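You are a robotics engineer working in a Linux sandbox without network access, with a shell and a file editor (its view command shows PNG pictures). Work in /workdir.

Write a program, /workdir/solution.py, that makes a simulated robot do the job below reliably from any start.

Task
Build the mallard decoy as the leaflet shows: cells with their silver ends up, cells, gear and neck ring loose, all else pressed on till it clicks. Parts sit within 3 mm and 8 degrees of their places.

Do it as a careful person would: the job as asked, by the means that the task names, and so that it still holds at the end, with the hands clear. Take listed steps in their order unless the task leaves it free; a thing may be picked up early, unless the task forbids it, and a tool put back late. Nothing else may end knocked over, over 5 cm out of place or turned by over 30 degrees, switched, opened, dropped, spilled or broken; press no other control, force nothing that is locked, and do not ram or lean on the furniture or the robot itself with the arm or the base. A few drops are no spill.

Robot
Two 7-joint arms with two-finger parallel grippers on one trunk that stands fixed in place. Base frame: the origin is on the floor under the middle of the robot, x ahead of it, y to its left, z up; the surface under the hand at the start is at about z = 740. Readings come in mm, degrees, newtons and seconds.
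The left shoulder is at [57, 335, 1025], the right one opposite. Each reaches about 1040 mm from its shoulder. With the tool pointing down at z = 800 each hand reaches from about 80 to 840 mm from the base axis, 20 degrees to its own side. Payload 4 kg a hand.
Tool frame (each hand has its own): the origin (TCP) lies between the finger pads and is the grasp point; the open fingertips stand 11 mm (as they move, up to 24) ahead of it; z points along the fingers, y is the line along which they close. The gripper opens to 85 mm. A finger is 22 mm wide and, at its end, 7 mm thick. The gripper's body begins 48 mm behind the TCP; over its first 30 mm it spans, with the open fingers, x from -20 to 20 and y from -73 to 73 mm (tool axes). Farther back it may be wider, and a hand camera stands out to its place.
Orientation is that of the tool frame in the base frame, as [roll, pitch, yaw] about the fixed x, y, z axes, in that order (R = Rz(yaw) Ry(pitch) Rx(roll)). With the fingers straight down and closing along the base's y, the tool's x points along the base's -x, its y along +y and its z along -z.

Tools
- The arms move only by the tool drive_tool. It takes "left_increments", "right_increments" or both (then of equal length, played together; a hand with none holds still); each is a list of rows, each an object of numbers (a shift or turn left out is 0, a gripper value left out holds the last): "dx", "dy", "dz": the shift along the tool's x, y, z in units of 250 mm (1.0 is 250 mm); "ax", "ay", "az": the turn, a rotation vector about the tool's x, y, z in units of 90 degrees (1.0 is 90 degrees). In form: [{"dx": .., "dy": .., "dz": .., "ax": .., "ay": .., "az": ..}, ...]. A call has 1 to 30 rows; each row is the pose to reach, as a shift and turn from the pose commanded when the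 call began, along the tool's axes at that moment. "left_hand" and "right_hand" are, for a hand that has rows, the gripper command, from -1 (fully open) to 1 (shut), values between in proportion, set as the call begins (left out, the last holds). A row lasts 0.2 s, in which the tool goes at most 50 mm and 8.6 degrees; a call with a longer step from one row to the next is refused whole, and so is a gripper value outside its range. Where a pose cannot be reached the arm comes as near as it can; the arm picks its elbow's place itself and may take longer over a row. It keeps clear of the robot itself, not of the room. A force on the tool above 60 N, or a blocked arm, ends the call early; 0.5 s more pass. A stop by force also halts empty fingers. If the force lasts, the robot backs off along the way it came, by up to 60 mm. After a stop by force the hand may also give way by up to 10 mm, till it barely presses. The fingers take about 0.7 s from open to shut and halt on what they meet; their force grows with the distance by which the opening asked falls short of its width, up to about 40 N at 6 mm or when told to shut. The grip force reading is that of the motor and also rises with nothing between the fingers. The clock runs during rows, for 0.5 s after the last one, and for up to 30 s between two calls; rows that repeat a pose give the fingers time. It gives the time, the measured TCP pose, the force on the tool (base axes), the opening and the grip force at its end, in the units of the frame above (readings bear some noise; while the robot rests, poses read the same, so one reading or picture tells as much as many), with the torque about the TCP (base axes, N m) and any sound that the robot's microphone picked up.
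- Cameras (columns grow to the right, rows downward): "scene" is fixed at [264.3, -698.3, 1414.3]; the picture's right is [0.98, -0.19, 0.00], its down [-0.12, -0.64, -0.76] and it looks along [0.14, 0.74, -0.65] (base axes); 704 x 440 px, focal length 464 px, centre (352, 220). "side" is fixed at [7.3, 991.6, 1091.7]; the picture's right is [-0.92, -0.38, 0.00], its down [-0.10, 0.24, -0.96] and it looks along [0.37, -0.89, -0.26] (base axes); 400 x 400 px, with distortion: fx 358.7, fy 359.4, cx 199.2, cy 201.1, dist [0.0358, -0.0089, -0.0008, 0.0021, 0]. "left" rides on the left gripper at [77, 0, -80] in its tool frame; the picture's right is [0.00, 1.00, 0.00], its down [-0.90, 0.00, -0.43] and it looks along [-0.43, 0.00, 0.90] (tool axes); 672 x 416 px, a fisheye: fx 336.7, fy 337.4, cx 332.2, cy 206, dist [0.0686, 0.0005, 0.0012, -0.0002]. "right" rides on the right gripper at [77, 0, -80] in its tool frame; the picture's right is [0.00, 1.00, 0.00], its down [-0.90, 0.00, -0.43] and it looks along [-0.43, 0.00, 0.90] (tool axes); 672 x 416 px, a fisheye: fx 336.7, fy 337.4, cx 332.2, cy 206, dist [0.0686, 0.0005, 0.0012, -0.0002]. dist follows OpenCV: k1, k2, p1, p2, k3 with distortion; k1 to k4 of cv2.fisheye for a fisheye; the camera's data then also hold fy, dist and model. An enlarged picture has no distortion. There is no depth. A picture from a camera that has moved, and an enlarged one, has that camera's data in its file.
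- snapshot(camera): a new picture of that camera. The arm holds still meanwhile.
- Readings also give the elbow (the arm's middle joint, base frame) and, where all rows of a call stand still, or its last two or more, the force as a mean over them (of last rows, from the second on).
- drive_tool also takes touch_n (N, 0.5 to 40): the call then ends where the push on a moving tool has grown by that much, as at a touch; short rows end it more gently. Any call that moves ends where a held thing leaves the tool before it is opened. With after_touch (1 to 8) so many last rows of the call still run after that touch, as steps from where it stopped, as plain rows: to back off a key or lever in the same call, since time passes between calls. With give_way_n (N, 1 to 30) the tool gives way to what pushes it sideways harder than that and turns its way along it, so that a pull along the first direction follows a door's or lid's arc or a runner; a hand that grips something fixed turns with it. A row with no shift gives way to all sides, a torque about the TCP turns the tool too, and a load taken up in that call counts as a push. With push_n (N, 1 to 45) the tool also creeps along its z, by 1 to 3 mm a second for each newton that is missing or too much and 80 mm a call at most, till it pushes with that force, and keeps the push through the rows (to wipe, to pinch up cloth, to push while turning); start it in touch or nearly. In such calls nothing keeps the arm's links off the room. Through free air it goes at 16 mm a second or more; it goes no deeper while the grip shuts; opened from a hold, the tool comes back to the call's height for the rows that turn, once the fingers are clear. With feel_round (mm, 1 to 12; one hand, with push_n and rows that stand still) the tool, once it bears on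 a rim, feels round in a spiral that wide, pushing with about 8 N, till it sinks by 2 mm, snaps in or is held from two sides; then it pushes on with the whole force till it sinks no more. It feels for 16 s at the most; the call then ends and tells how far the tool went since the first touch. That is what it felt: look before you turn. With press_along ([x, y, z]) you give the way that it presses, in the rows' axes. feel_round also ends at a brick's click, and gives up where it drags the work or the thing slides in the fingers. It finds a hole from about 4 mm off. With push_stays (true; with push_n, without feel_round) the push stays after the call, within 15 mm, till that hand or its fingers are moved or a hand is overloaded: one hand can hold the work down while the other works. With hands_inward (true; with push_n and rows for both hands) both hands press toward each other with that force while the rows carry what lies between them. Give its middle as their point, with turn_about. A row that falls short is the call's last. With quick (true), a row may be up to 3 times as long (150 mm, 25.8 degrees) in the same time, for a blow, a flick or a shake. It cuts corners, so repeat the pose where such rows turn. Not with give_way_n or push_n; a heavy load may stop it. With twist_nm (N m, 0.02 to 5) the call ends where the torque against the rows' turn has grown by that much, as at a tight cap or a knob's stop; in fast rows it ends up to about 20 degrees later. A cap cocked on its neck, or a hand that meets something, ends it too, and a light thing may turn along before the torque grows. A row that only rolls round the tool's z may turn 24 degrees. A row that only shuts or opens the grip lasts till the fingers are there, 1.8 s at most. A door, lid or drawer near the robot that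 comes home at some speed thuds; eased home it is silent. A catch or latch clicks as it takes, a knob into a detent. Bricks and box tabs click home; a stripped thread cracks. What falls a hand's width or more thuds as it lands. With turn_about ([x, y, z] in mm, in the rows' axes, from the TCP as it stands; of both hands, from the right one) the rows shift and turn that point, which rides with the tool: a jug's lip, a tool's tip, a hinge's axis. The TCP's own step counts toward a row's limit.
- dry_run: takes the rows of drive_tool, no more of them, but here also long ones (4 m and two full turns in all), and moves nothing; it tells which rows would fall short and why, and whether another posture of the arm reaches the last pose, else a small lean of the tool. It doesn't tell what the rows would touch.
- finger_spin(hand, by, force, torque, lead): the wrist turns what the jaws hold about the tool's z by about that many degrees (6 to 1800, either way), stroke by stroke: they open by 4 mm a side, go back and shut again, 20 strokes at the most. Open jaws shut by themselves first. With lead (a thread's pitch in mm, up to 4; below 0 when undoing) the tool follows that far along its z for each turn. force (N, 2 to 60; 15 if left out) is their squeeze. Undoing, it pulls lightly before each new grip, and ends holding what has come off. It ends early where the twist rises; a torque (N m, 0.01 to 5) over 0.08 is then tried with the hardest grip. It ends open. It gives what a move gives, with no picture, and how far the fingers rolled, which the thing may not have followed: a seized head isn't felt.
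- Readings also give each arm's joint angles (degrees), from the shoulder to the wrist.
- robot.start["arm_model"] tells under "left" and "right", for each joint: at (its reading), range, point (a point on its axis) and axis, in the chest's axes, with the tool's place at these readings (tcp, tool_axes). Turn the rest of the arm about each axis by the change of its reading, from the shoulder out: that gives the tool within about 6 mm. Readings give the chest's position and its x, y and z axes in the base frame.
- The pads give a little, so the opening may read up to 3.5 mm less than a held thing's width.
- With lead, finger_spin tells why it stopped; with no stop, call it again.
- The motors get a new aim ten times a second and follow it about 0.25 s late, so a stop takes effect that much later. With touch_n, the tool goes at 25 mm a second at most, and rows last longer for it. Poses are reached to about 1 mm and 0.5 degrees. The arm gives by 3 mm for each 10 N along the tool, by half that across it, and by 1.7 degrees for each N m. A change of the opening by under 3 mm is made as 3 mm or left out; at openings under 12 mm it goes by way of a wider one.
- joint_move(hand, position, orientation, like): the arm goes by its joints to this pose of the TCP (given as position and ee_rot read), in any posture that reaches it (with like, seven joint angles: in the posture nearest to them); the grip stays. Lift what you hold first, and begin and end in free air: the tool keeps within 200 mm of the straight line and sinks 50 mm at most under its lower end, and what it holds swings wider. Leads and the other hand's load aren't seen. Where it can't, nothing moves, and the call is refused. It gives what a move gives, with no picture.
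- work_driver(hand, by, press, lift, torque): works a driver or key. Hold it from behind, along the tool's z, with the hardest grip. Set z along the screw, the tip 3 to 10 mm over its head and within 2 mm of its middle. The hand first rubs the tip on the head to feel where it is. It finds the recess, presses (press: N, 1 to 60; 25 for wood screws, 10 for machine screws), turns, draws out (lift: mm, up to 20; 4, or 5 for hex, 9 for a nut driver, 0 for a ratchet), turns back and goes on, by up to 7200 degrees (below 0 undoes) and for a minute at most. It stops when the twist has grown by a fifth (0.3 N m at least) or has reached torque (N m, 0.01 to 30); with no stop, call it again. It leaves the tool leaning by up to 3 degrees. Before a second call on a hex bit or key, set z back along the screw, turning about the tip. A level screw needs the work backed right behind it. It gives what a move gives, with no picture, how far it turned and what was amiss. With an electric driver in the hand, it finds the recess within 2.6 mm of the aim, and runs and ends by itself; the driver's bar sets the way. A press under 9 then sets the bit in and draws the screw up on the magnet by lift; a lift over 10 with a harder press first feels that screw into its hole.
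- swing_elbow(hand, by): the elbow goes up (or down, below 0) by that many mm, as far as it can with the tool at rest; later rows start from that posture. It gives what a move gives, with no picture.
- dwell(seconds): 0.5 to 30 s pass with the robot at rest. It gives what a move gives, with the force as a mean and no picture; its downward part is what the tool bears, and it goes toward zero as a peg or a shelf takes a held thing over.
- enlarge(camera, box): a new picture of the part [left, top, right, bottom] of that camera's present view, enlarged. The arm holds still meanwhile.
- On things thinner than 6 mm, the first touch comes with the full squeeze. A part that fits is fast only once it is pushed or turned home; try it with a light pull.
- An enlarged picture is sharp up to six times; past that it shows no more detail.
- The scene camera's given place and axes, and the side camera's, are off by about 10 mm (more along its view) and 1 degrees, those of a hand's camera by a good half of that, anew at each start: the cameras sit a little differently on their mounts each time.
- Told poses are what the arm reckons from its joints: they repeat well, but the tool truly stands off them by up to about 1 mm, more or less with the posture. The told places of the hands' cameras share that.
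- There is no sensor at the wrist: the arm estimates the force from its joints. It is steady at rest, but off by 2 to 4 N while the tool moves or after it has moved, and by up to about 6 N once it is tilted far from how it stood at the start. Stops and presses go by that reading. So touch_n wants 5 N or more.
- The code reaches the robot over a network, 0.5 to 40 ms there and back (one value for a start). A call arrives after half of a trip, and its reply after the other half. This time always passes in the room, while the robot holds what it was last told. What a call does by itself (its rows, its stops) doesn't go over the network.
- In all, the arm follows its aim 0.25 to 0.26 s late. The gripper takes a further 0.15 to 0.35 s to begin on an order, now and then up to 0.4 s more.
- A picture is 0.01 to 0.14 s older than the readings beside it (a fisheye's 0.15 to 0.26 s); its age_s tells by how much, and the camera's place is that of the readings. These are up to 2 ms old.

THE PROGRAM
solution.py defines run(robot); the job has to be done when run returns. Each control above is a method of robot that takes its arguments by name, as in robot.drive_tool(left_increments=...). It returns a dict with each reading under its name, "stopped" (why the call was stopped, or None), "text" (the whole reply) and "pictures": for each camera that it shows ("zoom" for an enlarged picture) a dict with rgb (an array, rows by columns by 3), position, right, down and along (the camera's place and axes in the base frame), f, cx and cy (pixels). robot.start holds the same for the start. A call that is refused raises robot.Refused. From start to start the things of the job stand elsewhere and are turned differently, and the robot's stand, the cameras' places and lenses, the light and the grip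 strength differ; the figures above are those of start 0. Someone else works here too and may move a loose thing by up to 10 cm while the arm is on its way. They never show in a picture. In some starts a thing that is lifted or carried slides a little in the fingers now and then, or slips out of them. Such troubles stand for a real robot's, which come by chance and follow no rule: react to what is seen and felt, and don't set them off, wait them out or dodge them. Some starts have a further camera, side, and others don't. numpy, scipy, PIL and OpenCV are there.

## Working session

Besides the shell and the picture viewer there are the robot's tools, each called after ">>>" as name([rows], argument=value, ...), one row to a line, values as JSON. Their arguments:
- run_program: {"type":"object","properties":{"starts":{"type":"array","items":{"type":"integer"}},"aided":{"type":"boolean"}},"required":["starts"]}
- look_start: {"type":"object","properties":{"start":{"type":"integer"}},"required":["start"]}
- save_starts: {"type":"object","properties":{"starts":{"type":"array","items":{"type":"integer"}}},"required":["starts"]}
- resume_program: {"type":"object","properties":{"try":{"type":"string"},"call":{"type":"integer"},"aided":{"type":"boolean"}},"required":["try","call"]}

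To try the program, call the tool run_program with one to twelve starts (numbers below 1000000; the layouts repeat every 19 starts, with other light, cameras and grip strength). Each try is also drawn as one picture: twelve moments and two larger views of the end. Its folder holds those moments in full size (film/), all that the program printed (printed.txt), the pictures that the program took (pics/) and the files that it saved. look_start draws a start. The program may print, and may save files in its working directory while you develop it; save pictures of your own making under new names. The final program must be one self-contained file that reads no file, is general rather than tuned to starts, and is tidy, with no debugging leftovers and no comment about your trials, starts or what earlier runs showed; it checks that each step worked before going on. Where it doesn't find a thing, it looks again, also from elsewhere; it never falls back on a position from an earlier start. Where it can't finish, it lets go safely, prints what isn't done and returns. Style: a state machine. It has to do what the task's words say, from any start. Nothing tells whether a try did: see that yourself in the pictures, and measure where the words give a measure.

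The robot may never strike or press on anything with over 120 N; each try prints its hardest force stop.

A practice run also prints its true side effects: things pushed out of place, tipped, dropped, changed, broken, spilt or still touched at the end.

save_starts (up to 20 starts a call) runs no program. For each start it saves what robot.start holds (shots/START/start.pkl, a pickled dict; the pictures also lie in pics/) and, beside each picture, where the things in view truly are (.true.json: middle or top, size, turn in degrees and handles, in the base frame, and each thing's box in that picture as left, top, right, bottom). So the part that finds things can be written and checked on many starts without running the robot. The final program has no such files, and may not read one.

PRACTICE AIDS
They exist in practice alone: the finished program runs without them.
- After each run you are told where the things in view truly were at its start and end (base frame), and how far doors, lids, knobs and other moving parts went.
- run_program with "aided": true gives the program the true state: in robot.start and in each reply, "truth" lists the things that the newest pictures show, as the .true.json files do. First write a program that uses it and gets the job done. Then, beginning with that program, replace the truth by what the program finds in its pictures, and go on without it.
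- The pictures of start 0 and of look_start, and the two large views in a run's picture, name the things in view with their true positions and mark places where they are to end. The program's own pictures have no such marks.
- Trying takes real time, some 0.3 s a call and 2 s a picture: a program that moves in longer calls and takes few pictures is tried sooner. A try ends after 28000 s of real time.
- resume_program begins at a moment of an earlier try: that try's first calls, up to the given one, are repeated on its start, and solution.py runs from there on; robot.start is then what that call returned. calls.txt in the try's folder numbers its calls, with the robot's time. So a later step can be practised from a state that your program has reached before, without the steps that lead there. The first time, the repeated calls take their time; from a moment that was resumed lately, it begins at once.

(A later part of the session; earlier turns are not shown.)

```bash
cd /workdir && cat src/45_scene.py
```

```text
# ----------------------------------------------------------------------------
# What stands where
# ----------------------------------------------------------------------------


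class Terrain:
    """The heights of what stands on the table, as maps that widen it by several margins."""

    CELL = 2.0
    CORNER = np.array([0.0, -900.0])
    SHAPE = np.array([650, 900])
    MARGINS = (2, 4, 8, 14, 30)

    def __init__(self, bodies, floor=0.0):
        heights = np.full(self.SHAPE, floor, np.float32)
        for body, place in bodies:
            points = apply(place, body.skin)
            np.maximum.at(heights, self.cells(points), (points[:, 2] - TABLE_Z).astype(np.float32))
        self.maps = {}
        for margin in self.MARGINS:
            side = 2 * round(margin / self.CELL) + 1
            shape = cv2.MORPH_RECT if side == 3 else cv2.MORPH_ELLIPSE
            self.maps[margin] = cv2.dilate(heights, cv2.getStructuringElement(shape, (side, side)))

    def cells(self, points):
        cells = np.clip(((points[..., :2] - self.CORNER) / self.CELL).astype(int), 0, self.SHAPE - 1)
        return cells[..., 0], cells[..., 1]

    def headroom(self, points, margin):
        """How far the lowest of the points (last axis but one) stays above the widened things."""
        return (points[..., 2] - TABLE_Z - self.maps[margin][self.cells(points)]).min(-1)

    def elbow_room(self, points):
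        """How far each point on the table is from the nearest thing."""
        free = cv2.distanceTransform((self.maps[2] == 0).astype(np.uint8), cv2.DIST_L2, 5)
        return free[self.cells(points)] * self.CELL


@dataclass(eq=False)
class Thing:
    kind: Kind
    place: np.ndarray = None    # where it was last seen
    seen: bool = False          # whether it is taken to be there still
    on_hull: np.ndarray = None  # its pose in the hull's frame while it rides on the hull
    in_hand: np.ndarray = None  # its pose in the tool's frame while it is held
    seat: np.ndarray = None     # the seat in which it has been fitted
    attempts: int = 0

    @property
    def middle(self):
        return apply(self.place, self.kind.body.centre)

    @property
    def on_table(self):
        return self.on_hull is None and self.in_hand is None


class Scene:
    # How far a pose may be off along and about each axis before a picture is taken.
    ON_TABLE = (4.0, 4.0, 1.0, 0.1, 0.1, 5.0)
    CLOSE_UP = (1.5, 1.5, 0.6, 0.15, 0.15, 0.7)
    IN_HAND = (1.2, 0.4, 0.6, 1.0, 2.0, 1.0)
    IN_SEAT = (0.6, 0.6, 3.0, 2.0, 2.0, 3.0)
    FOUND, KEPT = 0.52, 0.42

    def __init__(self):
        self.hull, self.leaflet = Thing(HULL), Thing(LEAFLET)
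        self.parts = [Thing(kind) for step in STEPS for kind in step]
        self.others = [Thing(BLOCK), Thing(TIN), Thing(TIN)]
        self.things = [self.hull, self.leaflet, *self.parts, *self.others]
        self.laden_hull = HULL.body
        self.borders = None

    def body(self, kind):
        return self.laden_hull if kind is HULL else kind.body

    @property
    def riders(self):
        return [part for part in self.parts if part.on_hull is not None]

    def terrain(self, *without):
        """What stands on the table; until it is staked out, the tallest thing may stand anywhere."""
        return Terrain([(t.kind.body, t.place) for t in self.things if t.place is not None and t.in_hand is None and t not in without],
                       LEAFLET.body.points[:, 2].max() if self.borders is None else 0.0)

    def put(self, thing, place):
        """Notes where a thing stands on the table."""
        thing.place, thing.seen = place, True
        for rider in self.riders:
            rider.place = self.hull.place @ rider.on_hull

    def board(self, part, on_hull):
        """Notes where a part rides on the hull, or with None that it doesn't."""
        part.on_hull = on_hull
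        if on_hull is not None:
            part.place, part.seen = self.hull.place @ on_hull, True
        self.laden_hull = HULL.body.carrying([(t.kind.body, t.on_hull) for t in self.riders])

    def screen(self, view, without=None):
        """The view, with the other things that are known as its blockers."""
        riders_apart = self.hull.seen and without is not self.hull
        view.blockers[1:] = [(t.kind.body, t.place if t.in_hand is None else view.tool @ t.in_hand) for t in self.things
                             if t.seen and t is not without and (t.on_hull is None or riders_apart)]
        return view

    def candidates(self, view, kind, level=TABLE_Z, slack=0.0):
        """Fits of a kind on the patches of its key colours."""
        for colour, point, least, most in kind.keys:
            pixels, areas = view.patches(colour)
            for rest in kind.rests:
                key = apply(rest, point)
                spots = view.onto_level(pixels, level + key[2])
                sizes = areas / view.scale(spots) ** 2
                likely = (sizes > least) & (sizes < most) & (np.abs(spots[:, :2] - [650, 0]) < [500, 780]).all(1)
                reach = slack + 5.0 + 0.25 * math.sqrt(most)
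                yaw = 180.0 / kind.turns if abs(rest[2, 2]) > 0.99 else 180.0
                for spot in spots[likely]:
                    yield hunt(view, self.body(kind), shift(*(spot - key)) @ rest, shift(*spot), (reach, reach, 0, 0, 0, yaw),
                               np.add(self.ON_TABLE, [0, 0, slack, 0, 0, 0]))

    def settle(self, view, kind, place, reach=3.0):
        """The fit near a pose on the table."""
        place = kind.level(place)
        return refine(view, self.body(kind), place, shift(*apply(place, kind.body.centre)), self.ON_TABLE, reach)

    def detect(self, views, kind, slack=0.0):
        """Finds the missing things of a kind where the views together speak most for them."""
        missing = [t for t in self.things if t.kind is kind and not t.seen and t.on_table]
        found = []
        for view in views if missing else ():
            for fit in self.candidates(self.screen(view), kind, slack=slack):
                if fit.support > self.FOUND and fit.telling:
                    others = [self.settle(self.screen(v), kind, fit.place, 4.0) for v in views if v is not view]
                    found.append((fit.evidence + sum(f.evidence for f in others), fit))
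        for evidence, fit in sorted(found, key=lambda f: -f[0]):
            if missing and evidence > 0.0 and not self.taken(apply(fit.place, kind.body.centre)):
                thing = min(missing, key=lambda t: 1e3 if t.place is None else gap(t.place, fit.place)[0])
                missing.remove(thing)
                self.put(thing, fit.place)

    def taken(self, point):
        """Whether a thing that is known stands at a point."""
        return any(t.kind.body.distance(apply(inverse(t.place), point)[None])[0] < 5.0
                   for t in self.things if t.seen and t.on_table)

    def follow(self, view, thing):
        """Refits a thing on the table; tells whether the view shows it. One that should show but doesn't goes missing."""
        self.screen(view, thing)
        poses = [thing.place]
        if thing.kind.waist and abs(thing.place[2, 2]) < 0.5:
            poses.append(thing.kind.end_for_end(thing.place))
        fit = max((self.settle(view, thing.kind, p) for p in poses), key=lambda f: f.evidence)
        if fit.telling and fit.support > self.KEPT:
            self.put(thing, fit.place)
            return True
        if fit.telling:
            thing.seen = False
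            self.detect([view], thing.kind)
        return fit.telling and thing.seen

    def update(self, view, without=None):
        """Follows the things on the table whose middles a view frames."""
        for thing in self.things:
            if thing.seen and thing.on_table and thing not in (self.leaflet, without) and view.frames(thing.middle):
                self.follow(view, thing)

    def follow_hull(self, view, point):
        """Refits the hull with the picture's own measure round a point on it; tells whether it is still there."""
        fit = refine(self.screen(view, self.hull), self.laden_hull, self.hull.place, shift(*point), self.CLOSE_UP, 2.5, 1500)
        if fit.support > self.KEPT:
            self.put(self.hull, fit.place)
        return fit.support > self.KEPT or fit.length < 60.0

    def follow_load(self, view, part):
        """Refits a part in the hand, where it may have slid; tells whether the view shows it."""
        body, guess = part.kind.body, view.tool @ part.in_hand
        self.screen(view, part)
        fit = refine(view, body, guess, view.tool, self.IN_HAND, 1.5, 700)
        slid = hunt(view, body, guess, view.tool, (8, 0, 12, 0, 30, 0), 2.0 * np.array(self.IN_HAND), keep=2)
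        fit = slid if slid.support > fit.support + 0.1 and slid.evidence > fit.evidence else fit
        if fit.support > self.KEPT:
            part.in_hand = inverse(view.tool) @ fit.place
        return fit.support > self.KEPT

    def follow_rider(self, view, part):
        """Refits a part in or over its seat; tells whether the view shows it there."""
        self.screen(view, part)
        half = part.kind.entry / 2
        guess = self.hull.place @ part.on_hull
        guess[2, 3] += part.kind.seats[0][2, 3] + half - part.on_hull[2, 3]
        fit = hunt(view, part.kind.body, guess, guess, (0, 0, half + 3.0, 0, 0, 8.0 * (part.kind.turns < ROUND)), self.IN_SEAT)
        fit = refine(view, part.kind.body, fit.place, fit.place, self.IN_SEAT, 1.0, 700)
        if fit.support > self.KEPT:
            self.board(part, inverse(self.hull.place) @ fit.place)
        return fit.support > self.KEPT

    def find_leaflet(self, views):
        """Sets the leaflet where white lies within its sheet and wood round it."""
        across, up = (g.ravel() for g in np.meshgrid(np.linspace(-204, 204, 13), [0.02, 0.06, 0.3, 0.6, 0.95]))
        inside = np.column_stack([152 * up, across, 265 * up])
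        outside = np.vstack([[(-7, y, 0) for y in np.linspace(-204, 204, 13)],
                             [(152 * u, y, 265 * u) for u in (0.0, 0.1, 0.6, 0.9) for y in (-218, 218)]])
        points, within = np.vstack([inside, outside]), np.arange(len(inside) + len(outside)) < len(inside)
        masks = [[np.pad(cv2.blur(self.screen(v, self.leaflet).mask(colour), (5, 5)) / 255.0, 1) for colour in ("white", "wood")]
                 for v in views]
        best = np.array([750.0, 0.0, 0.0])
        for span in ((260, 360, 14), (24, 36, 4), (5, 7, 1)):
            grid = best + np.stack(np.meshgrid(*(np.linspace(-s, s, n) for s, n in zip(span, (21, 21, 7)))), -1).reshape(-1, 3)
            places = np.array([shift(x, y, TABLE_Z) @ turn(Z, yaw) for x, y, yaw in grid])
            merit = 0.0
            for view, (white, wood) in zip(views, masks):
                pixels = np.clip(np.rint(view.project(apply(places, points))) + 1, 0, view.size + 1).astype(int)
                cells = pixels[..., 1], pixels[..., 0]
                merit = merit + white[cells] @ np.where(within, 0.5, -1.0) + wood[cells] @ np.where(within, -3.0, 0.5)
            best = grid[merit.argmax()]
        if merit.max() > 15.0:
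            self.put(self.leaflet, places[merit.argmax()])

    def stake_out(self):
        """Takes the ground between the things that stand on the table for table."""
        self.borders = ConvexHull([t.middle[:2] for t in self.things if t.seen]).equations

    def on_known_table(self, points):
        return (points[..., :2] @ self.borders[:, :2].T + self.borders[:, 2]).max(-1) < 0.0

    def free_spots(self, terrain, radius):
        """The freest point in each square of the table before the robot."""
        squares = np.array([(x, y) for x in (260.0, 390.0, 520.0) for y in np.arange(-390.0, 390.0, 130.0)])
        points = squares[:, None] + np.stack(np.meshgrid(*[np.arange(0.0, 130.0, 10.0)] * 2), -1).reshape(-1, 2)
        room = terrain.elbow_room(points) * self.on_known_table(points)
        return points[np.arange(len(points)), room.argmax(1)][room.max(1) > radius + 20.0]
```

```bash
cd /workdir && cat src/20_kin.py src/50_arm.py
```

```text
# ----------------------------------------------------------------------------
# Kinematics of one arm (shoulder - elbow - wrist), for many postures at once
# ----------------------------------------------------------------------------


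def rotations(axis, radians):
    k = np.cross(np.eye(3), axis)
    radians = np.asarray(radians)[..., None, None]
    return np.eye(3) + np.sin(radians) * k + (1.0 - np.cos(radians)) * (k @ k)


class Kinematics:
    SWIVELS = (0, -22, 22, -45, 45)
    MARGIN = np.array([10.0, 10.0, 10.0, 6.0, 10.0, 7.0, 8.0])

    def __init__(self, model, chest):
        self.limits = np.array(model["range"], float)
        self.axes = unit(model["axis"])
        self.points = apply(chest, model["point"])
        self.axes = self.axes @ chest[:3, :3].T
        self.tool = chest @ pose(np.array(model["tool_axes"]).T, model["tcp"])
        tools, points, axes = self.forward(-np.array([model["at"]], float))
        u, _, vt = np.linalg.svd(tools[0, :3, :3])
        self.tool, self.points, self.axes = pose(u @ vt, tools[0, :3, 3]), points[0], axes[0]
        self.signs = np.sign([a[2 - i % 2] for i, a in enumerate(self.axes)])
        self.shoulder = np.r_[self.points[0, :2], self.points[1, 2]]
        self.upper = self.points[3, 2] - self.points[1, 2]
        self.lower = self.points[5, 2] - self.points[3, 2]
        self.hand_length = self.tool[2, 3] - self.points[5, 2]
        self.reach = self.upper + self.lower - 14.0

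    def forward(self, q):
        """Tool poses, joint points and joint axes for rows of joint angles."""
        rot = np.tile(np.eye(3), (len(q), 1, 1))
        pos = np.zeros((len(q), 3))
        points, axes = [], []
        for i, (point, axis) in enumerate(zip(self.points, self.axes)):
            points.append(rot @ point + pos)
            axes.append(rot @ axis)
            rot = rot @ rotations(axis, np.radians(q[:, i]))
            pos = points[-1] - rot @ point
        tools = np.tile(np.eye(4), (len(q), 1, 1))
        tools[:, :3, :3] = rot @ self.tool[:3, :3]
        tools[:, :3, 3] = rot @ self.tool[:3, 3] + pos
        return tools, np.stack(points, 1), np.stack(axes, 1)

    def solve(self, targets):
        """Postures [target, swivel, joint] with the elbow up, and their costs (inf: none)."""
        targets = np.asarray(targets).reshape(-1, 4, 4)
        count = len(self.SWIVELS)
        goals = np.repeat(targets, count, 0)
        swivel = np.radians(np.tile(self.SWIVELS, len(targets)))[:, None]
        wrist = goals[:, :3, 3] - self.hand_length * goals[:, :3, 2]
        span = wrist - self.shoulder
        reach = np.linalg.norm(span, axis=1, keepdims=True)
        line = span / reach
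        lift = np.arccos(np.clip((self.upper ** 2 + reach ** 2 - self.lower ** 2)
                                 / (2 * self.upper * reach), -1.0, 0.999))
        side = unit(np.cross(Z, line))
        up = np.cross(line, side)
        upper = line * np.cos(lift) + np.sin(lift) * (up * np.cos(swivel) + side * np.sin(swivel))
        lower = unit(span - self.upper * upper)
        lean = np.where((upper[:, :2] * line[:, :2]).sum(1) < 0, -1.0, 1.0)
        a1 = np.arctan2(lean * upper[:, 1], lean * upper[:, 0])
        a2 = lean * np.arccos(np.clip(upper[:, 2], -1.0, 1.0))
        rot = rotations(Z, a1) @ rotations(Y, a2)
        local = np.einsum("nji,nj->ni", rot, lower)
        a3, a4 = np.arctan2(local[:, 1], local[:, 0]), np.arccos(np.clip(local[:, 2], -1.0, 1.0))
        rot = rot @ rotations(Z, a3) @ rotations(Y, a4)
        hand = rot.transpose(0, 2, 1) @ goals[:, :3, :3] @ self.tool[:3, :3].T
        bend = np.where(hand[:, 0, 2] < -0.5 * np.abs(hand[:, 1, 2]), -1.0, 1.0)
        a5 = np.arctan2(bend * hand[:, 1, 2], bend * hand[:, 0, 2])
        a6 = bend * np.arccos(np.clip(hand[:, 2, 2], -1.0, 1.0))
        a7 = np.arctan2(bend * hand[:, 2, 1], -bend * hand[:, 2, 0])
        q = np.degrees(np.stack([a1, a2, a3, a4, a5, a6, a7], 1)) * self.signs
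        slack = (np.minimum(q - self.limits[:, 0], self.limits[:, 1] - q) - self.MARGIN).min(1)
        cost = (np.degrees(swivel[:, 0]) / 35.0) ** 2 + (q[:, 2] / 110.0) ** 2
        cost += np.maximum(0.0, 15.0 - slack) / 10.0 + np.maximum(0.0, 25.0 - np.abs(q[:, 5])) / 8.0
        cost += np.maximum(0.0, reach[:, 0] - self.reach + 30.0) / 30.0
        elbow = self.shoulder + self.upper * upper
        at_trunk = (np.hypot(wrist[:, 0], wrist[:, 1]) < 200.0) | (np.hypot(elbow[:, 0], elbow[:, 1]) < 190.0)
        cost[(reach[:, 0] > self.reach) | (slack < 0.0) | at_trunk | (wrist[:, 0] < 100.0)] = np.inf
        return q.reshape(-1, count, 7), cost.reshape(-1, count)

    def within_reach(self, tools):
        """The poses, drawn in toward the shoulder where the arm is too short for them."""
        span = tools[..., :3, 3] - self.hand_length * tools[..., :3, 2] - self.shoulder
        room = np.sqrt(np.maximum((self.reach - 2.0) ** 2 - span[..., 2:] ** 2, 0.0))
        excess = np.maximum(np.linalg.norm(span[..., :2], axis=-1, keepdims=True) - room, 0.0)
        tools = tools.copy()
        tools[..., :2, 3] -= excess * unit(span[..., :2])
        return tools


# ----------------------------------------------------------------------------
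# One arm with its hand and camera
# ----------------------------------------------------------------------------


class Arm:
    ROW_KEYS = ("dx", "dy", "dz", "ax", "ay", "az")
    ROW_UNITS = np.array([250.0, 250.0, 250.0, 90.0, 90.0, 90.0])
    ROW_SHIFT, ROW_TURN = 45.0, 8.3
    HEADROOM, CRUISING_HEIGHT = 25.0, 80.0
    TOUCH_N = 7.0
    GIVE = 0.65  # mm for each newton of push

    def __init__(self, robot, hand):
        start = robot.start
        chest = pose(np.array(start["chest axes"]).T, start["chest position"])
        self.robot, self.hand = robot, hand
        self.side = 1.0 if hand == "left" else -1.0
        self.kinematics = Kinematics(start["arm_model"][hand], chest)
        self.home = frame(-Y, -Z, (380.0, self.side * 500.0, TABLE_Z + 350.0))
        lens = start["pictures"][hand]
        self.lens = lens["f"], lens["dist"][0], np.array([lens["cx"], lens["cy"]]), np.array(lens["rgb"].shape[1::-1])
        self.mount, self.calibrated = CAMERA_MOUNT, False
        self.snaps, self.load = 0, None
        self.read(start)
        self.aim, self.settled = self.tool, False

    def read(self, reply):
        rotation = Rotation.from_euler("xyz", reply[f"{self.hand}_ee_rot"], degrees=True).as_matrix()
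        self.tool = pose(rotation, reply[f"{self.hand}_position"])
        self.joints = np.array(reply[f"{self.hand}_joint angles"], float)
        self.force = np.array(reply[f"{self.hand}_contact_force"], float)
        self.width = float(reply[f"{self.hand}_gripper_width"])
        self.snaps += any(sound in str(reply.get("heard")) for sound in ("snap", "click"))

    def drive(self, poses, opening=None, touch=None):
        """Plays one row for each pose; tells whether the call ran to its end."""
        start = self.aim
        rows = [dict(zip(self.ROW_KEYS, map(float, to_step(inverse(start) @ p) / self.ROW_UNITS))) for p in poses]
        order = {f"{self.hand}_increments": rows}
        if opening is not None:
            order[f"{self.hand}_hand"] = float(np.clip(1.0 - 2.0 * opening / FULL_OPENING, -1.0, 1.0))
        if touch is not None:
            order["touch_n"] = touch
        reply = self.robot.drive_tool(**order)
        self.read(reply)
        self.aim, self.settled = poses[-1], False
        if reply["stopped"] and "row's line" in reply["stopped"]:
            way = unit(poses[-1][:3, 3] - start[:3, 3])
            self.aim = shift(*(way * ((self.tool[:3, 3] - poses[-1][:3, 3]) @ way))) @ poses[-1]
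        elif reply["stopped"]:
            self.aim = self.tool
        return not reply["stopped"]

    def play(self, poses, opening=None, touch=None):
        return all(self.drive(poses[i:i + 24], opening, touch) for i in range(0, len(poses), 24))

    def steps(self, a, b, pitch):
        distance, angle = gap(a, b)
        return line(a, b, max(1, math.ceil(distance / pitch), math.ceil(angle / self.ROW_TURN)))

    def move(self, goal, pitch=15.0):
        """Goes straight to the goal by pitch mm a row; tells whether nothing stopped it."""
        return self.play(self.steps(self.aim, goal, pitch))

    def feel(self, goal, pitch=3.0):
        """Goes straight to the goal till it touches something; tells how far it stayed short."""
        self.play(self.steps(self.aim, goal, pitch), touch=self.TOUCH_N)
        return gap(self.aim, goal)[0]

    def set_opening(self, opening):
        self.drive([self.aim], opening)

    def press(self, force):
        """Pushes straight down till something snaps in, the force is reached or the hand sinks away; then lets up."""
        snaps, start, idle = self.snaps, self.aim, self.force
        for _ in range(14):
            push = self.force - idle
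            step = np.r_[0.25 * push[:2], -np.clip(self.GIVE * (force + 1.0 - push[2]), 1.0, 4.0)]
            if not self.drive([shift(*step) @ self.aim] * 2) or self.snaps > snaps or self.force[2] > min(idle[2] + force, 54.0):
                break
        self.move(shift(z=self.tool[2, 3] - start[2, 3] + 0.3) @ start, 8.0)

    def cloud(self, opening=0):
        """Points all over the hand and what it holds, in the tool frame."""
        load = [apply(self.load.in_hand, self.load.kind.body.cloud)] if self.load else []
        return np.vstack([*hand_clouds(round(max(self.width, opening))), *load])

    def posture_for(self, goal):
        postures, costs = self.kinematics.solve(goal)
        costs = costs[0] + np.abs(postures[0] - self.joints).max(1) / 200.0
        return postures[0, costs.argmin()]

    def reaches(self, tools):
        return np.isfinite(self.kinematics.solve(tools)[1].min(1))

    def raised(self, tools, terrain, cloud):
        """The poses, high enough for a cloud of points in the tool frame to travel, and within reach."""
        tools, points = tools.copy(), apply(tools, cloud)
        lack = np.maximum(self.HEADROOM - terrain.headroom(points, 30), TABLE_Z + self.CRUISING_HEIGHT - points[..., 2].min(-1))
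        tools[..., 2, 3] += np.maximum(lack, 0.0)
        return self.kinematics.within_reach(tools)

    def route(self, goal, terrain, cloud):
        """Rows that follow the joints' direct way to the goal, raised over what stands beneath."""
        posture = self.posture_for(goal)
        shares = np.linspace(0.0, 1.0, 12 + int(np.abs(posture - self.joints).max()))
        tools = self.kinematics.forward(self.joints + shares[:, None] * (posture - self.joints))[0]
        first, last = to_step(inverse(tools[0]) @ self.aim), to_step(inverse(tools[-1]) @ goal)
        tools = tools @ np.array([from_step(first + s * (last - first)) for s in shares])
        lifts = ndimage.maximum_filter1d(self.raised(tools, terrain, cloud)[:, 2, 3] - tools[:, 2, 3], 7)
        tools[:, 2, 3] += np.minimum(np.maximum.accumulate(lifts), np.maximum.accumulate(lifts[::-1])[::-1])
        way = [self.aim, *self.kinematics.within_reach(tools), goal]
        way = [p for a, b in zip(way, way[1:]) for p in line(a, b, 1 + int(gap(a, b)[0] / 6.0))]
        rows, anchor = [], self.aim
        for here, ahead in zip(way, way[1:]):
            distance, angle = gap(anchor, ahead)
            if distance > self.ROW_SHIFT or angle > self.ROW_TURN:
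                rows.append(here)
                anchor = here
        return rows + [goal]

    def travel(self, goal, terrain, opening=None):
        """Goes through free air to above the goal and feels its way down; tells whether it got there."""
        cloud = self.cloud(opening or 0)
        above = self.raised(goal, terrain, cloud)
        if not self.play(self.route(above, terrain, cloud), opening):
            return False
        if not self.arrived():
            self.untwist(above)
        return self.arrived() and (gap(above, goal)[0] < 1.0 or self.feel(goal, 5.0) < 1.0 and self.arrived())

    def arrived(self):
        distance, angle = gap(self.tool, self.aim)
        return distance < 2.5 and angle < 1.5

    def untwist(self, goal):
        """Reaches the goal by the joints, where the arm could not follow the rows."""
        begin, posture = self.joints, self.posture_for(goal)
        count = math.ceil(np.abs(posture - begin)[:6].max() / 40.0)
        vias = begin + np.arange(1, count + 1)[:, None] / count * (posture - begin)
        for via, tool in zip(vias, [*self.kinematics.forward(vias[:-1])[0], goal]):
            angles = Rotation.from_matrix(tool[:3, :3]).as_euler("xyz", degrees=True)
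            try:
                reply = self.robot.joint_move(hand=self.hand, position=tool[:3, 3].tolist(),
                                              orientation=angles.tolist(), like=via.tolist())
            except self.robot.Refused:
                return
            self.read(reply)
            self.aim, self.settled = self.tool if reply["stopped"] else tool, False

    def vantage(self, point, height, yaw, aside=0.0):
        """The least leaning pose, if there is one, whose camera looks at a point from that height."""
        out = unit((point - self.kinematics.shoulder) * [1, 1, 0])
        tools = np.array([frame(np.cross(-Z, out), -Z, point) @ turn(Y, lean) @ turn(Z, yaw) @ shift(0, aside, 0)
                          @ shift(z=-height / math.cos(math.radians(lean))) @ turn(Y, 18) @ shift(*-CAMERA_MOUNT[:3, 3])
                          for lean in (0, 10, 20, 30, 40, -10)])
        return next(iter(tools[self.reaches(tools)]), None)

    def photograph(self, point, radius):
        """A view of a ball round a point, from where the hand stands."""
        if not self.settled:
            self.read(self.robot.dwell(seconds=0.5))
            self.settled = True
        focal, bulge, middle, size = self.lens
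        local = apply(inverse(self.tool @ self.mount), point)
        off_axis = math.atan2(math.hypot(*local[:2]), local[2])
        half = np.clip(math.atan2(radius, np.linalg.norm(local)) * focal, 36.0, size[1] / 2)
        centre = np.clip(middle + unit(local[:2]) * off_axis * (1 + bulge * off_axis ** 2) * focal, half, size - half)
        picture = self.robot.enlarge(camera=self.hand, box=[int(v) for v in (*(centre - half), *(centre + half))])["pictures"]["zoom"]
        axes = Rotation.from_matrix(np.column_stack([picture[k] for k in ("right", "down", "along")]))
        self.tool = pose(axes.as_matrix() @ CAMERA_MOUNT[:3, :3].T, self.tool[:3, 3])
        return View(picture, self.tool, self.mount, round(self.width))
```

```bash
cd /workdir && cat src/60_planner.py
```

```text
# ----------------------------------------------------------------------------
# Choosing hands, grips and the stops at which a part is regripped
# ----------------------------------------------------------------------------


@dataclass(eq=False)
class Stop:
    """A pose for a part: in the hull's frame, or in the base frame for one on the table."""

    place: np.ndarray
    on_hull: bool = False

    def located(self, hull):
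        return hull.place @ self.place if self.on_hull else self.place


class Planner:
    REGRIP = 5.0
    AWKWARD = 5.0
    WORKPLACE = np.array([480.0, 0.0])

    def __init__(self, arms, scene, part):
        self.arms, self.scene, self.part, self.kind = arms, scene, part, part.kind
        self.terrain, self.grips = scene.terrain(part), list(part.kind.grips)
        if part is scene.hull:
            self.grips += [replace(grip, tool=rider.on_hull @ grip.tool, cost=1.0)
                           for rider in scene.riders if rider.kind is BACK and rider.seat is not None for grip in BACK.grips]

    @cached_property
    def seats(self):
        """The free seats in which the part keeps clear of what stands round the hull."""
        scene = self.scene
        around = scene.terrain(self.part, scene.hull, *scene.riders)
        return [Stop(seat, True) for seat in self.kind.seats if not any(seat is t.seat for t in scene.parts)
                and around.headroom(apply(scene.hull.place @ seat, self.kind.body.cloud), 14) > 5.0]

    @cached_property
    def waysides(self):
        """The poses on the table in which the part can be let go and taken anew."""
        kind = self.kind
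        return [Stop(shift(x, y, TABLE_Z) @ turn(Z, yaw) @ rest)
                for x, y in self.scene.free_spots(self.terrain, kind.body.radius) for rest in kind.rests
                for yaw in range(0, 360 // kind.turns if rest is kind.rests[0] else 360, 30)]

    def rate(self, tools, grip, most_lift, on_hull):
        """Costs [pose, arm] of holding the tool so, and how far above each pose it has to stay."""
        lean = np.degrees(np.arccos(np.clip(-tools[:, 2, 2], -1.0, 1.0)))
        costs, lifts = np.full((len(tools), len(self.arms)), np.inf), np.zeros(len(tools))
        chosen = np.flatnonzero((lean < 68.0) & (np.abs(tools[:, 2, 1]) < 0.2))
        if not len(chosen):
            return costs, lifts
        tools, (pads, rest) = tools[chosen], hand_clouds(grip.opening)
        pads, rest = apply(tools, pads + Z * (fingertip(grip.width) - fingertip(grip.opening))), apply(tools, rest)
        room = self.terrain.headroom
        lift = np.maximum(np.maximum(0.6 - room(pads, 2), 5.0 - room(rest, 8)), 0.0)
        cost = grip.cost + (lean[chosen] / np.where(on_hull[chosen], 20.0, 35.0)) ** 2 + lift / 8.0 + 1.0 * (lift > 0.0)
        cost += 1.0 * (room(pads, 4) + lift < 0.0) + 0.5 * (room(pads, 8) + lift < 0.0)
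        cost += 1.0 * (room(rest, 14) + lift < 4.0) + 0.5 * (room(rest, 30) + lift < 4.0)
        cost[lift > most_lift[chosen]] = np.inf
        for i, arm in enumerate(self.arms):
            strain = [arm.kinematics.solve(t)[1].min(1) for t in (tools, tools @ shift(z=-60.0), shift(z=60.0) @ tools)]
            costs[chosen, i] = cost + sum(strain) / 3.0
        lifts[chosen] = lift
        return costs, lifts

    def tabulate(self, stops, grips):
        """Costs [stop, symmetry, arm, grip] and lifts [stop, symmetry, grip]."""
        kind = self.kind
        places = np.array([stop.located(self.scene.hull) for stop in stops]).reshape(-1, 1, 4, 4) @ kind.symmetries
        on_hull = np.repeat([stop.on_hull for stop in stops], kind.turns)
        rated = [self.rate((places @ grip.tool).reshape(-1, 4, 4), grip, np.where(on_hull, kind.early, kind.drop), on_hull)
                 for grip in grips]
        costs, lifts = (np.stack(column, -1) for column in zip(*rated))
        return costs.reshape(len(stops), kind.turns, *costs.shape[1:]), lifts.reshape(len(stops), kind.turns, len(grips))

    def outlook(self, stops):
        """What remains to be paid from each stop, and from each [arm, grip]."""
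        costs, lifts = self.tabulate(stops, self.grips)
        placing, taking = costs.min(1), np.where(lifts[:, :, None] > 0.0, np.inf, costs).min(1)
        seat = np.array([stop.on_hull for stop in stops], bool)
        values = np.where(seat, 0.0, np.inf)
        for _ in range(4):
            onward = (placing + values[:, None, None]).min(0, initial=np.inf)
            values = np.where(seat, 0.0, self.REGRIP + (taking + onward).min((1, 2)))
        return values, onward

    def taking(self, grips):
        """Costs [symmetry, arm, grip] of taking the part where it is."""
        costs, lifts = self.tabulate([Stop(self.part.place)], grips)
        return np.where(lifts[0, :, None] > 0.0, np.inf, costs[0])

    def allows(self, arm, grip):
        return np.isfinite(self.taking([grip])[0, self.arms.index(arm), 0])

    def awkwardness(self):
        """The cost of the best way into a seat; endless if there is none, or no way to take the part."""
        return self.outlook(self.seats)[1].min() if np.isfinite(self.taking(self.grips).min()) else np.inf

    def cheapest(self, costs):
        if np.isfinite(costs.min()):
            symmetry, arm, index = np.unravel_index(costs.argmin(), costs.shape)
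            grip = self.grips[index]
            return self.arms[arm], replace(grip, tool=self.kind.symmetries[symmetry] @ grip.tool)

    def pick(self):
        """The arm and the grip with which to take the part, or None."""
        costs = self.taking(self.grips)
        if self.kind is HULL:
            return self.cheapest(costs)
        total = costs + self.outlook(self.seats)[1]
        if total.min() > costs.min() + self.REGRIP + 1.0:
            total = costs + self.outlook(self.seats + self.waysides)[1]
        return self.cheapest(total)

    def place(self, arm, grip):
        """The stop for the part in an arm's hand, the symmetry to arrive in and the lift there, or None."""
        held, stops = [replace(grip, tool=inverse(self.part.in_hand))], self.seats
        costs, lifts = self.tabulate(stops, held)
        total = costs[..., self.arms.index(arm), 0]
        if total.min(initial=np.inf) > self.REGRIP + 1.0:
            stops = self.seats + self.waysides
            costs, lifts = self.tabulate(stops, held)
            total = costs[..., self.arms.index(arm), 0] + np.minimum(self.outlook(stops)[0], 100.0)[:, None]
        if np.isfinite(total.min(initial=np.inf)):
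            stop, symmetry = np.unravel_index(total.argmin(), total.shape)
            return stops[stop], self.kind.symmetries[symmetry], lifts[stop, symmetry, 0]

    def fingertip(self):
        """The arm and the tool's pose with which shut fingers press the part into its seat, or None."""
        crown = apply(self.part.place, self.kind.crown)
        seated = crown - Z * (self.part.on_hull[2, 3] - self.kind.seats[0][2, 3])
        turns = np.array([turn(Z, yaw) @ frame(Y, -Z) @ turn(Y, lean) @ shift(z=-fingertip(0))
                          for yaw in range(0, 360, 15) for lean in (0, -12, 12, -24, 24)])
        costs, _ = self.rate(shift(*seated) @ turns, Grip(None, 0, 0), np.full(len(turns), 1.5), np.ones(len(turns), bool))
        if np.isfinite(costs.min()):
            index, arm = np.unravel_index(costs.argmin(), costs.shape)
            return self.arms[arm], shift(*crown) @ turns[index]

    def slide(self):
        """A shift of the hull over free table that makes the part less awkward to fit, or None."""
        scene, hull, start = self.scene, self.scene.hull, self.scene.hull.place
        around = scene.terrain(hull, *scene.riders)
        cloud = apply(start, scene.laden_hull.cloud)
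        shifts = np.array([(x, y, 0.0) for x in range(-240, 121, 40) for y in range(-160, 161, 40) if x or y])
        shifts = sorted(shifts, key=lambda s: np.linalg.norm(start[:2, 3] + s[:2] - self.WORKPLACE) + 0.3 * np.linalg.norm(s))
        free = (s for s in shifts if scene.on_known_table(start[:3, 3] + s)
                and around.headroom(cloud + np.linspace(0.2 * s, s, 12)[:, None], 14).min() > -1.0)
        best, least = None, self.awkwardness() - 2.0
        for s in islice(free, 12):
            scene.put(hull, shift(*s) @ start)
            cost = Planner(self.arms, scene, self.part).awkwardness()
            scene.put(hull, start)
            if cost < least:
                best, least = s, cost - 1.0
            if cost < self.AWKWARD / 2:
                break
        return best
```

```bash
cd /workdir && cat src/70_job.py
```

```text
# ----------------------------------------------------------------------------
# The job, as a state machine: each state is a method that returns the next one
# ----------------------------------------------------------------------------


class Job:
    MOST_ATTEMPTS = 14
    GRIP_PRESS_N, FULL_PRESS_N = 26.0, 50.0
    # Turn, and shifts along the tool's x and y, of the poses from which a thing may be looked at.
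    LOOKOUTS = ((0, 25, 0), (0, 65, 0), (0, -10, 0), (0, 25, 130), (0, 25, -130), (60, 25, 0), (-60, 25, 0))

    def __init__(self, robot):
        self.arms = [Arm(robot, hand) for hand in HANDS]
        self.arm, self.scene = self.arms[0], Scene()
        self.views = []
        self.part = self.grip = self.stop = self.goal = self.lift = self.slide = None

    def run(self):
        state = self.survey
        while state is not None:
            state = state()

    # -- moves and looks that several states share ---------------------------

    def take(self, arm):
        """Makes an arm the working one, with the other out of its way."""
        for other in self.arms:
            if other is not arm and gap(other.aim, other.home)[0] > 1.0:
                other.travel(other.home, self.scene.terrain())
        self.arm = arm

    def go(self, goal, opening=None):
        return self.arm.travel(goal, self.scene.terrain(), opening)

    def standoff(self, tool, opening):
        """The tool, drawn back along its z until the fingers are clear of everything."""
        tools = np.array([tool @ shift(z=-back) for back in range(10, 100, 4)])
        room = self.scene.terrain().headroom(apply(tools, hand_clouds(opening)[0]), 14)
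        return tools[np.argmax(room >= min(8.0, room.max()))]

    def let_go(self):
        self.arm.set_opening(self.grip.opening)
        self.arm.move(self.standoff(self.arm.aim, self.grip.opening), 8.0)

    def inspect(self, thing, point, tool, opening=None):
        """Looks at a thing round a point from where, near the tool's pose, most of it shows; gives the view."""
        arm, scene = self.arm, self.scene
        upright = turn(np.cross(tool[:3, 2], -Z), max(angle_between(tool[:3, 2], -Z) - 30.0, 0.0)) @ pose(tool[:3, :3])
        tools = np.array([shift(*point) @ upright @ turn(Z, yaw) @ shift(-x, -y, -130.0) for yaw, x, y in self.LOOKOUTS] + [tool])
        tools = arm.raised(tools, scene.terrain(), arm.cloud(opening or 0))
        shares = [trace(scene.screen(Sight(t, arm.mount, round(opening or arm.width)), thing), scene.body(thing.kind),
                        thing.place, 200)[2] for t in tools]
        self.go(tools[np.argmax(np.minimum(shares, 0.7) - 0.02 * np.arange(len(tools)) + arm.reaches(tools))], opening)
        view = arm.photograph(point, min(thing.kind.body.radius + 80.0, 150.0))
        scene.update(view)
        return view

    def holding(self):
        return abs(self.arm.width + 1.0 - self.grip.width) < 4.0

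    def placing(self, height):
        """The tool's pose that holds the part so high above its stop."""
        return shift(z=height) @ self.stop.located(self.scene.hull) @ self.goal @ inverse(self.part.in_hand)

    def height(self):
        """How far the held part is above its stop."""
        return self.arm.tool[2, 3] - self.placing(0.0)[2, 3]

    # -- getting to know the table --------------------------------------------

    def survey(self):
        for arm in self.arms:
            self.take(arm)
            for x in (400.0, 660.0):
                below = np.array([x, arm.side * 300.0, TABLE_Z])
                self.go(frame(-X, -Z, below + 540.0 * Z) @ inverse(CAMERA_MOUNT), FULL_OPENING)
                self.views.append((arm, arm.photograph(below, 400.0)))
        self.scene.detect([view for _, view in self.views], HULL, slack=8.0)
        return self.calibrate

    def calibrate(self):
        """Finds out how each camera sits on its hand, from three views of the hull."""
        hull, waiting = self.scene.hull, [arm for arm in self.arms if not arm.calibrated]
        if not waiting:
            return self.inventory
        hull.attempts += 1
        if hull.attempts > self.MOST_ATTEMPTS or not hull.seen and not self.search([hull]):
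            return self.give_up
        arm, deck, views, fits = waiting[-1], shift(*apply(hull.place, (0.0, 0.0, DECK))), [], []
        self.take(arm)
        for yaw, aside in ((-90.0, 0.0), (0.0, 130.0), (90.0, 0.0)):
            tool = arm.vantage(deck[:3, 3], 310.0, yaw * arm.side, -aside * arm.side)
            if tool is not None and self.go(tool):
                views.append(arm.photograph(deck[:3, 3], 190.0))
                fit = hunt(views[-1], HULL.body, hull.place, deck, (25, 25, 0, 0, 0, 3), (9, 9, 9, 1, 1, 2), keep=1)
                fits.append(refine(views[-1], HULL.body, fit.place, deck, (9, 9, 9, 1, 1, 2), 1.5, 900))
                if fits[-1].support < Scene.KEPT:
                    hull.seen = False
                    return self.calibrate
        if len(fits) > 1:
            mount, misfit = calibrate(views, fits, deck)
            if misfit < 3.0:
                arm.mount, arm.calibrated = mount, True
                self.views += [(arm, view) for view in views]
        return self.calibrate

    def inventory(self):
        scene, views = self.scene, [view for _, view in self.views]
        for arm, view in self.views:
            view.camera = view.tool @ arm.mount
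        scene.follow(views[-1], scene.hull)
        scene.find_leaflet(views)
        for kind in sorted({t.kind for t in scene.parts + scene.others}, key=lambda k: -k.body.radius):
            scene.detect(views, kind)
        self.views = []
        self.search([t for t in (scene.hull, *scene.parts) if not t.seen])
        scene.stake_out()
        return self.choose

    def search(self, things):
        """Looks for things where they were last, then all over the table; tells whether all were found."""
        last = [t.middle * [1, 1, 0] + TABLE_Z * Z for t in things if t.place is not None]
        table = [np.array([x, side * y, TABLE_Z]) for side in BOTH_WAYS for x, y in
                 ((330, 130), (330, 450), (600, 450), (600, 130), (820, 400))]
        for yaw in (0.0, 90.0, -90.0):
            for point in last + table:
                if all(t.seen for t in things):
                    return True
                arms = sorted(self.arms, key=lambda arm: (arm.load is not None, -arm.side * point[1]))
                tools = [(arm, tool) for arm in arms if (tool := arm.vantage(point, 420.0, yaw)) is not None]
                if tools:
                    self.take(tools[0][0])
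                    self.go(tools[0][1])
                    view = self.arm.photograph(point, 300.0)
                    self.scene.update(view)
                    for kind in {t.kind for t in things}:
                        self.scene.detect([view], kind)
        return all(t.seen for t in things)

    # -- one part after the other ---------------------------------------------

    def choose(self):
        """Decides what to do next about the first step that isn't done."""
        scene, hull = self.scene, self.scene.hull
        waiting = [part for part in scene.parts if part.seat is None]
        if not waiting:
            return self.finish
        step = next(step for step in STEPS if waiting[0].kind in step)
        due = [part for part in waiting if part.kind in step]
        if not self.search([t for t in (hull, *due) if not t.seen]):
            return self.give_up
        self.part = min(due, key=lambda part: (part.on_table, part is not self.part, np.linalg.norm(part.middle - hull.middle)))
        self.part.attempts += 1
        if self.part.attempts > self.MOST_ATTEMPTS:
            return self.give_up
        for arm in self.arms:
            if arm.load is not None:
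                self.take(arm)
                return self.carry
        for part in due:
            planner = Planner(self.arms, scene, part)
            self.slide = planner.slide() if planner.awkwardness() > planner.AWKWARD else None
            if self.slide is not None and self.plan_grasp(hull):
                return self.approach
        return self.approach if self.plan_grasp(self.part) else self.give_up

    def plan_grasp(self, thing):
        plan = Planner(self.arms, self.scene, thing).pick()
        if plan is not None:
            self.part, self.grip = thing, plan[1]
            self.take(plan[0])
        return plan is not None

    def approach(self):
        """Looks at the part and its neighbours from above the grip."""
        part, grip, planned = self.part, self.grip, self.part.place
        self.inspect(part, apply(planned, grip.tool[:3, 3]), planned @ grip.tool, grip.opening)
        if part.seen and max(gap(planned, part.place)) < 15.0 and Planner(self.arms, self.scene, part).allows(self.arm, grip):
            return self.grasp
        return self.choose

    def grasp(self):
        arm, scene, part, grip, planned = self.arm, self.scene, self.part, self.grip, self.part.place
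        hover = self.standoff(planned @ grip.tool, grip.opening)
        if not self.go(hover):
            return self.choose
        if part.on_table:
            scene.follow(arm.photograph(apply(planned, grip.tool[:3, 3]), min(part.kind.body.radius + 25.0, 90.0)), part)
        if not part.seen or max(gap(planned, part.place)) > 4.0:
            return self.choose
        tool = part.place @ grip.tool
        if arm.feel(tool, 5.0) > 1.5:
            arm.move(hover, 8.0)
            return self.choose
        arm.set_opening(0.0)
        if not self.holding():
            self.let_go()
            return self.choose
        if part is scene.hull:
            return self.drag
        error = to_step(inverse(tool) @ arm.tool)
        rise = 25.0 if part.on_table else part.kind.entry + 15.0
        if not part.on_table:
            scene.board(part, None)
        arm.load, part.in_hand = part, shift(-error[0], 0.0, -error[2]) @ inverse(grip.tool)
        arm.move(shift(z=rise) @ arm.aim, 8.0)
        return self.carry

    def drag(self):
        """Slides the hull over the table to where there is room to work."""
        arm, hull, start = self.arm, self.scene.hull, self.arm.tool
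        arm.move(shift(*self.slide) @ arm.aim, 8.0)
        self.scene.put(hull, shift(*((arm.tool - start)[:3, 3] * [1, 1, 0])) @ hull.place)
        self.let_go()
        self.inspect(hull, hull.middle, arm.aim)
        return self.choose

    def carry(self):
        """Takes the part to above its next stop and looks at both."""
        if not self.holding():
            return self.recover
        scene, part, planned = self.scene, self.part, self.scene.hull.place
        plan = Planner(self.arms, scene, part).place(self.arm, self.grip)
        if plan is None:
            return self.give_up
        self.stop, self.goal, self.lift = plan
        if not self.stop.on_hull:
            return self.set_down
        view = self.inspect(scene.hull, apply(self.stop.located(scene.hull), part.kind.entry * Z), self.placing(0.0))
        if not self.holding():
            return self.recover
        scene.follow_load(view, part)
        return self.insert if scene.hull.seen and max(gap(planned, scene.hull.place)) < 10.0 else self.choose

    def set_down(self):
        """Stands or lays the part on the table, to be taken anew."""
        arm, scene, part = self.arm, self.scene, self.part
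        arrived = self.go(self.placing(self.lift + 25.0))
        if not self.holding():
            return self.recover
        if not arrived:
            return self.choose
        scene.follow_load(arm.photograph(apply(arm.tool @ part.in_hand, part.kind.body.centre), part.kind.body.radius + 30.0), part)
        arm.move(self.placing(self.lift + 12.0), 5.0)
        arm.feel(self.placing(self.lift - 1.5 * (self.lift == 0.0)))
        if self.height() > self.lift + 5.0:
            arm.move(self.placing(self.lift + 40.0))
            return self.choose
        scene.put(part, self.stop.place)
        arm.load = part.in_hand = None
        self.let_go()
        return self.choose

    def insert(self):
        arm, scene, part, kind = self.arm, self.scene, self.part, self.part.kind
        arrived = self.go(self.placing(kind.entry + 8.0))
        if not self.holding():
            return self.recover
        mouth = apply(self.stop.located(scene.hull), kind.entry * Z)
        view = arm.photograph(mouth, kind.body.radius + 40.0)
        scene.follow_load(view, part)
        if not scene.follow_hull(view, mouth) or not arrived or max(gap(arm.aim, self.placing(kind.entry + 8.0))) > 6.0:
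            return self.choose
        snaps = arm.snaps
        arm.move(self.placing(kind.entry + 4.0), 3.0)
        arm.feel(self.placing(self.lift - 1.0 * (self.lift == 0.0)))
        if self.height() > kind.entry - 2.0:
            arm.move(self.placing(kind.entry + 8.0), 5.0)
            return self.choose
        if self.lift == 0.0 and arm.snaps == snaps and (kind.clicks or self.height() > 1.5):
            arm.press(self.GRIP_PRESS_N if kind.clicks else 12.0)
        self.clicked = arm.snaps > snaps
        return self.release

    def release(self):
        self.scene.board(self.part, self.stop.place @ self.goal)
        self.arm.load = self.part.in_hand = None
        self.let_go()
        return self.check

    def check(self):
        """Looks whether the part sits in its seat."""
        scene, part, kind = self.scene, self.part, self.part.kind
        view = self.inspect(part, part.middle, self.arm.aim)
        if not scene.follow_rider(view, part):
            scene.board(part, None)
            part.seen = False
            return self.choose
        distance, angle = gap(self.stop.place @ self.goal, part.on_hull)
        if self.clicked or not kind.clicks and distance < 2.5:
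            part.seat = self.stop.place
            return self.choose
        return self.press if kind.crown else self.choose

    def press(self):
        """Presses the part home with shut fingers."""
        plan = Planner(self.arms, self.scene, self.part).fingertip()
        self.part.attempts += 1
        if plan is None or self.part.attempts > self.MOST_ATTEMPTS:
            return self.choose
        self.take(plan[0])
        arm, tool = plan
        if self.go(shift(z=12.0) @ tool, 0.0):
            snaps = arm.snaps
            arm.feel(shift(z=-self.part.kind.entry) @ tool)
            if arm.snaps == snaps:
                arm.press(self.FULL_PRESS_N)
            self.clicked = arm.snaps > snaps
            arm.move(shift(z=20.0) @ tool)
        return self.check

    def recover(self):
        """The part is no longer in the hand."""
        arm, part = self.arm, self.part
        part.place, part.seen = part.kind.level(arm.tool @ part.in_hand), False
        arm.load = part.in_hand = None
        return self.choose

    def give_up(self):
        print("Not done:", ", ".join(part.kind.name for part in self.scene.parts if part.seat is None))
        return self.finish

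    def finish(self):
        for arm in self.arms:
            arm.travel(arm.home, self.scene.terrain())


def run(robot):
    Job(robot).run()
```

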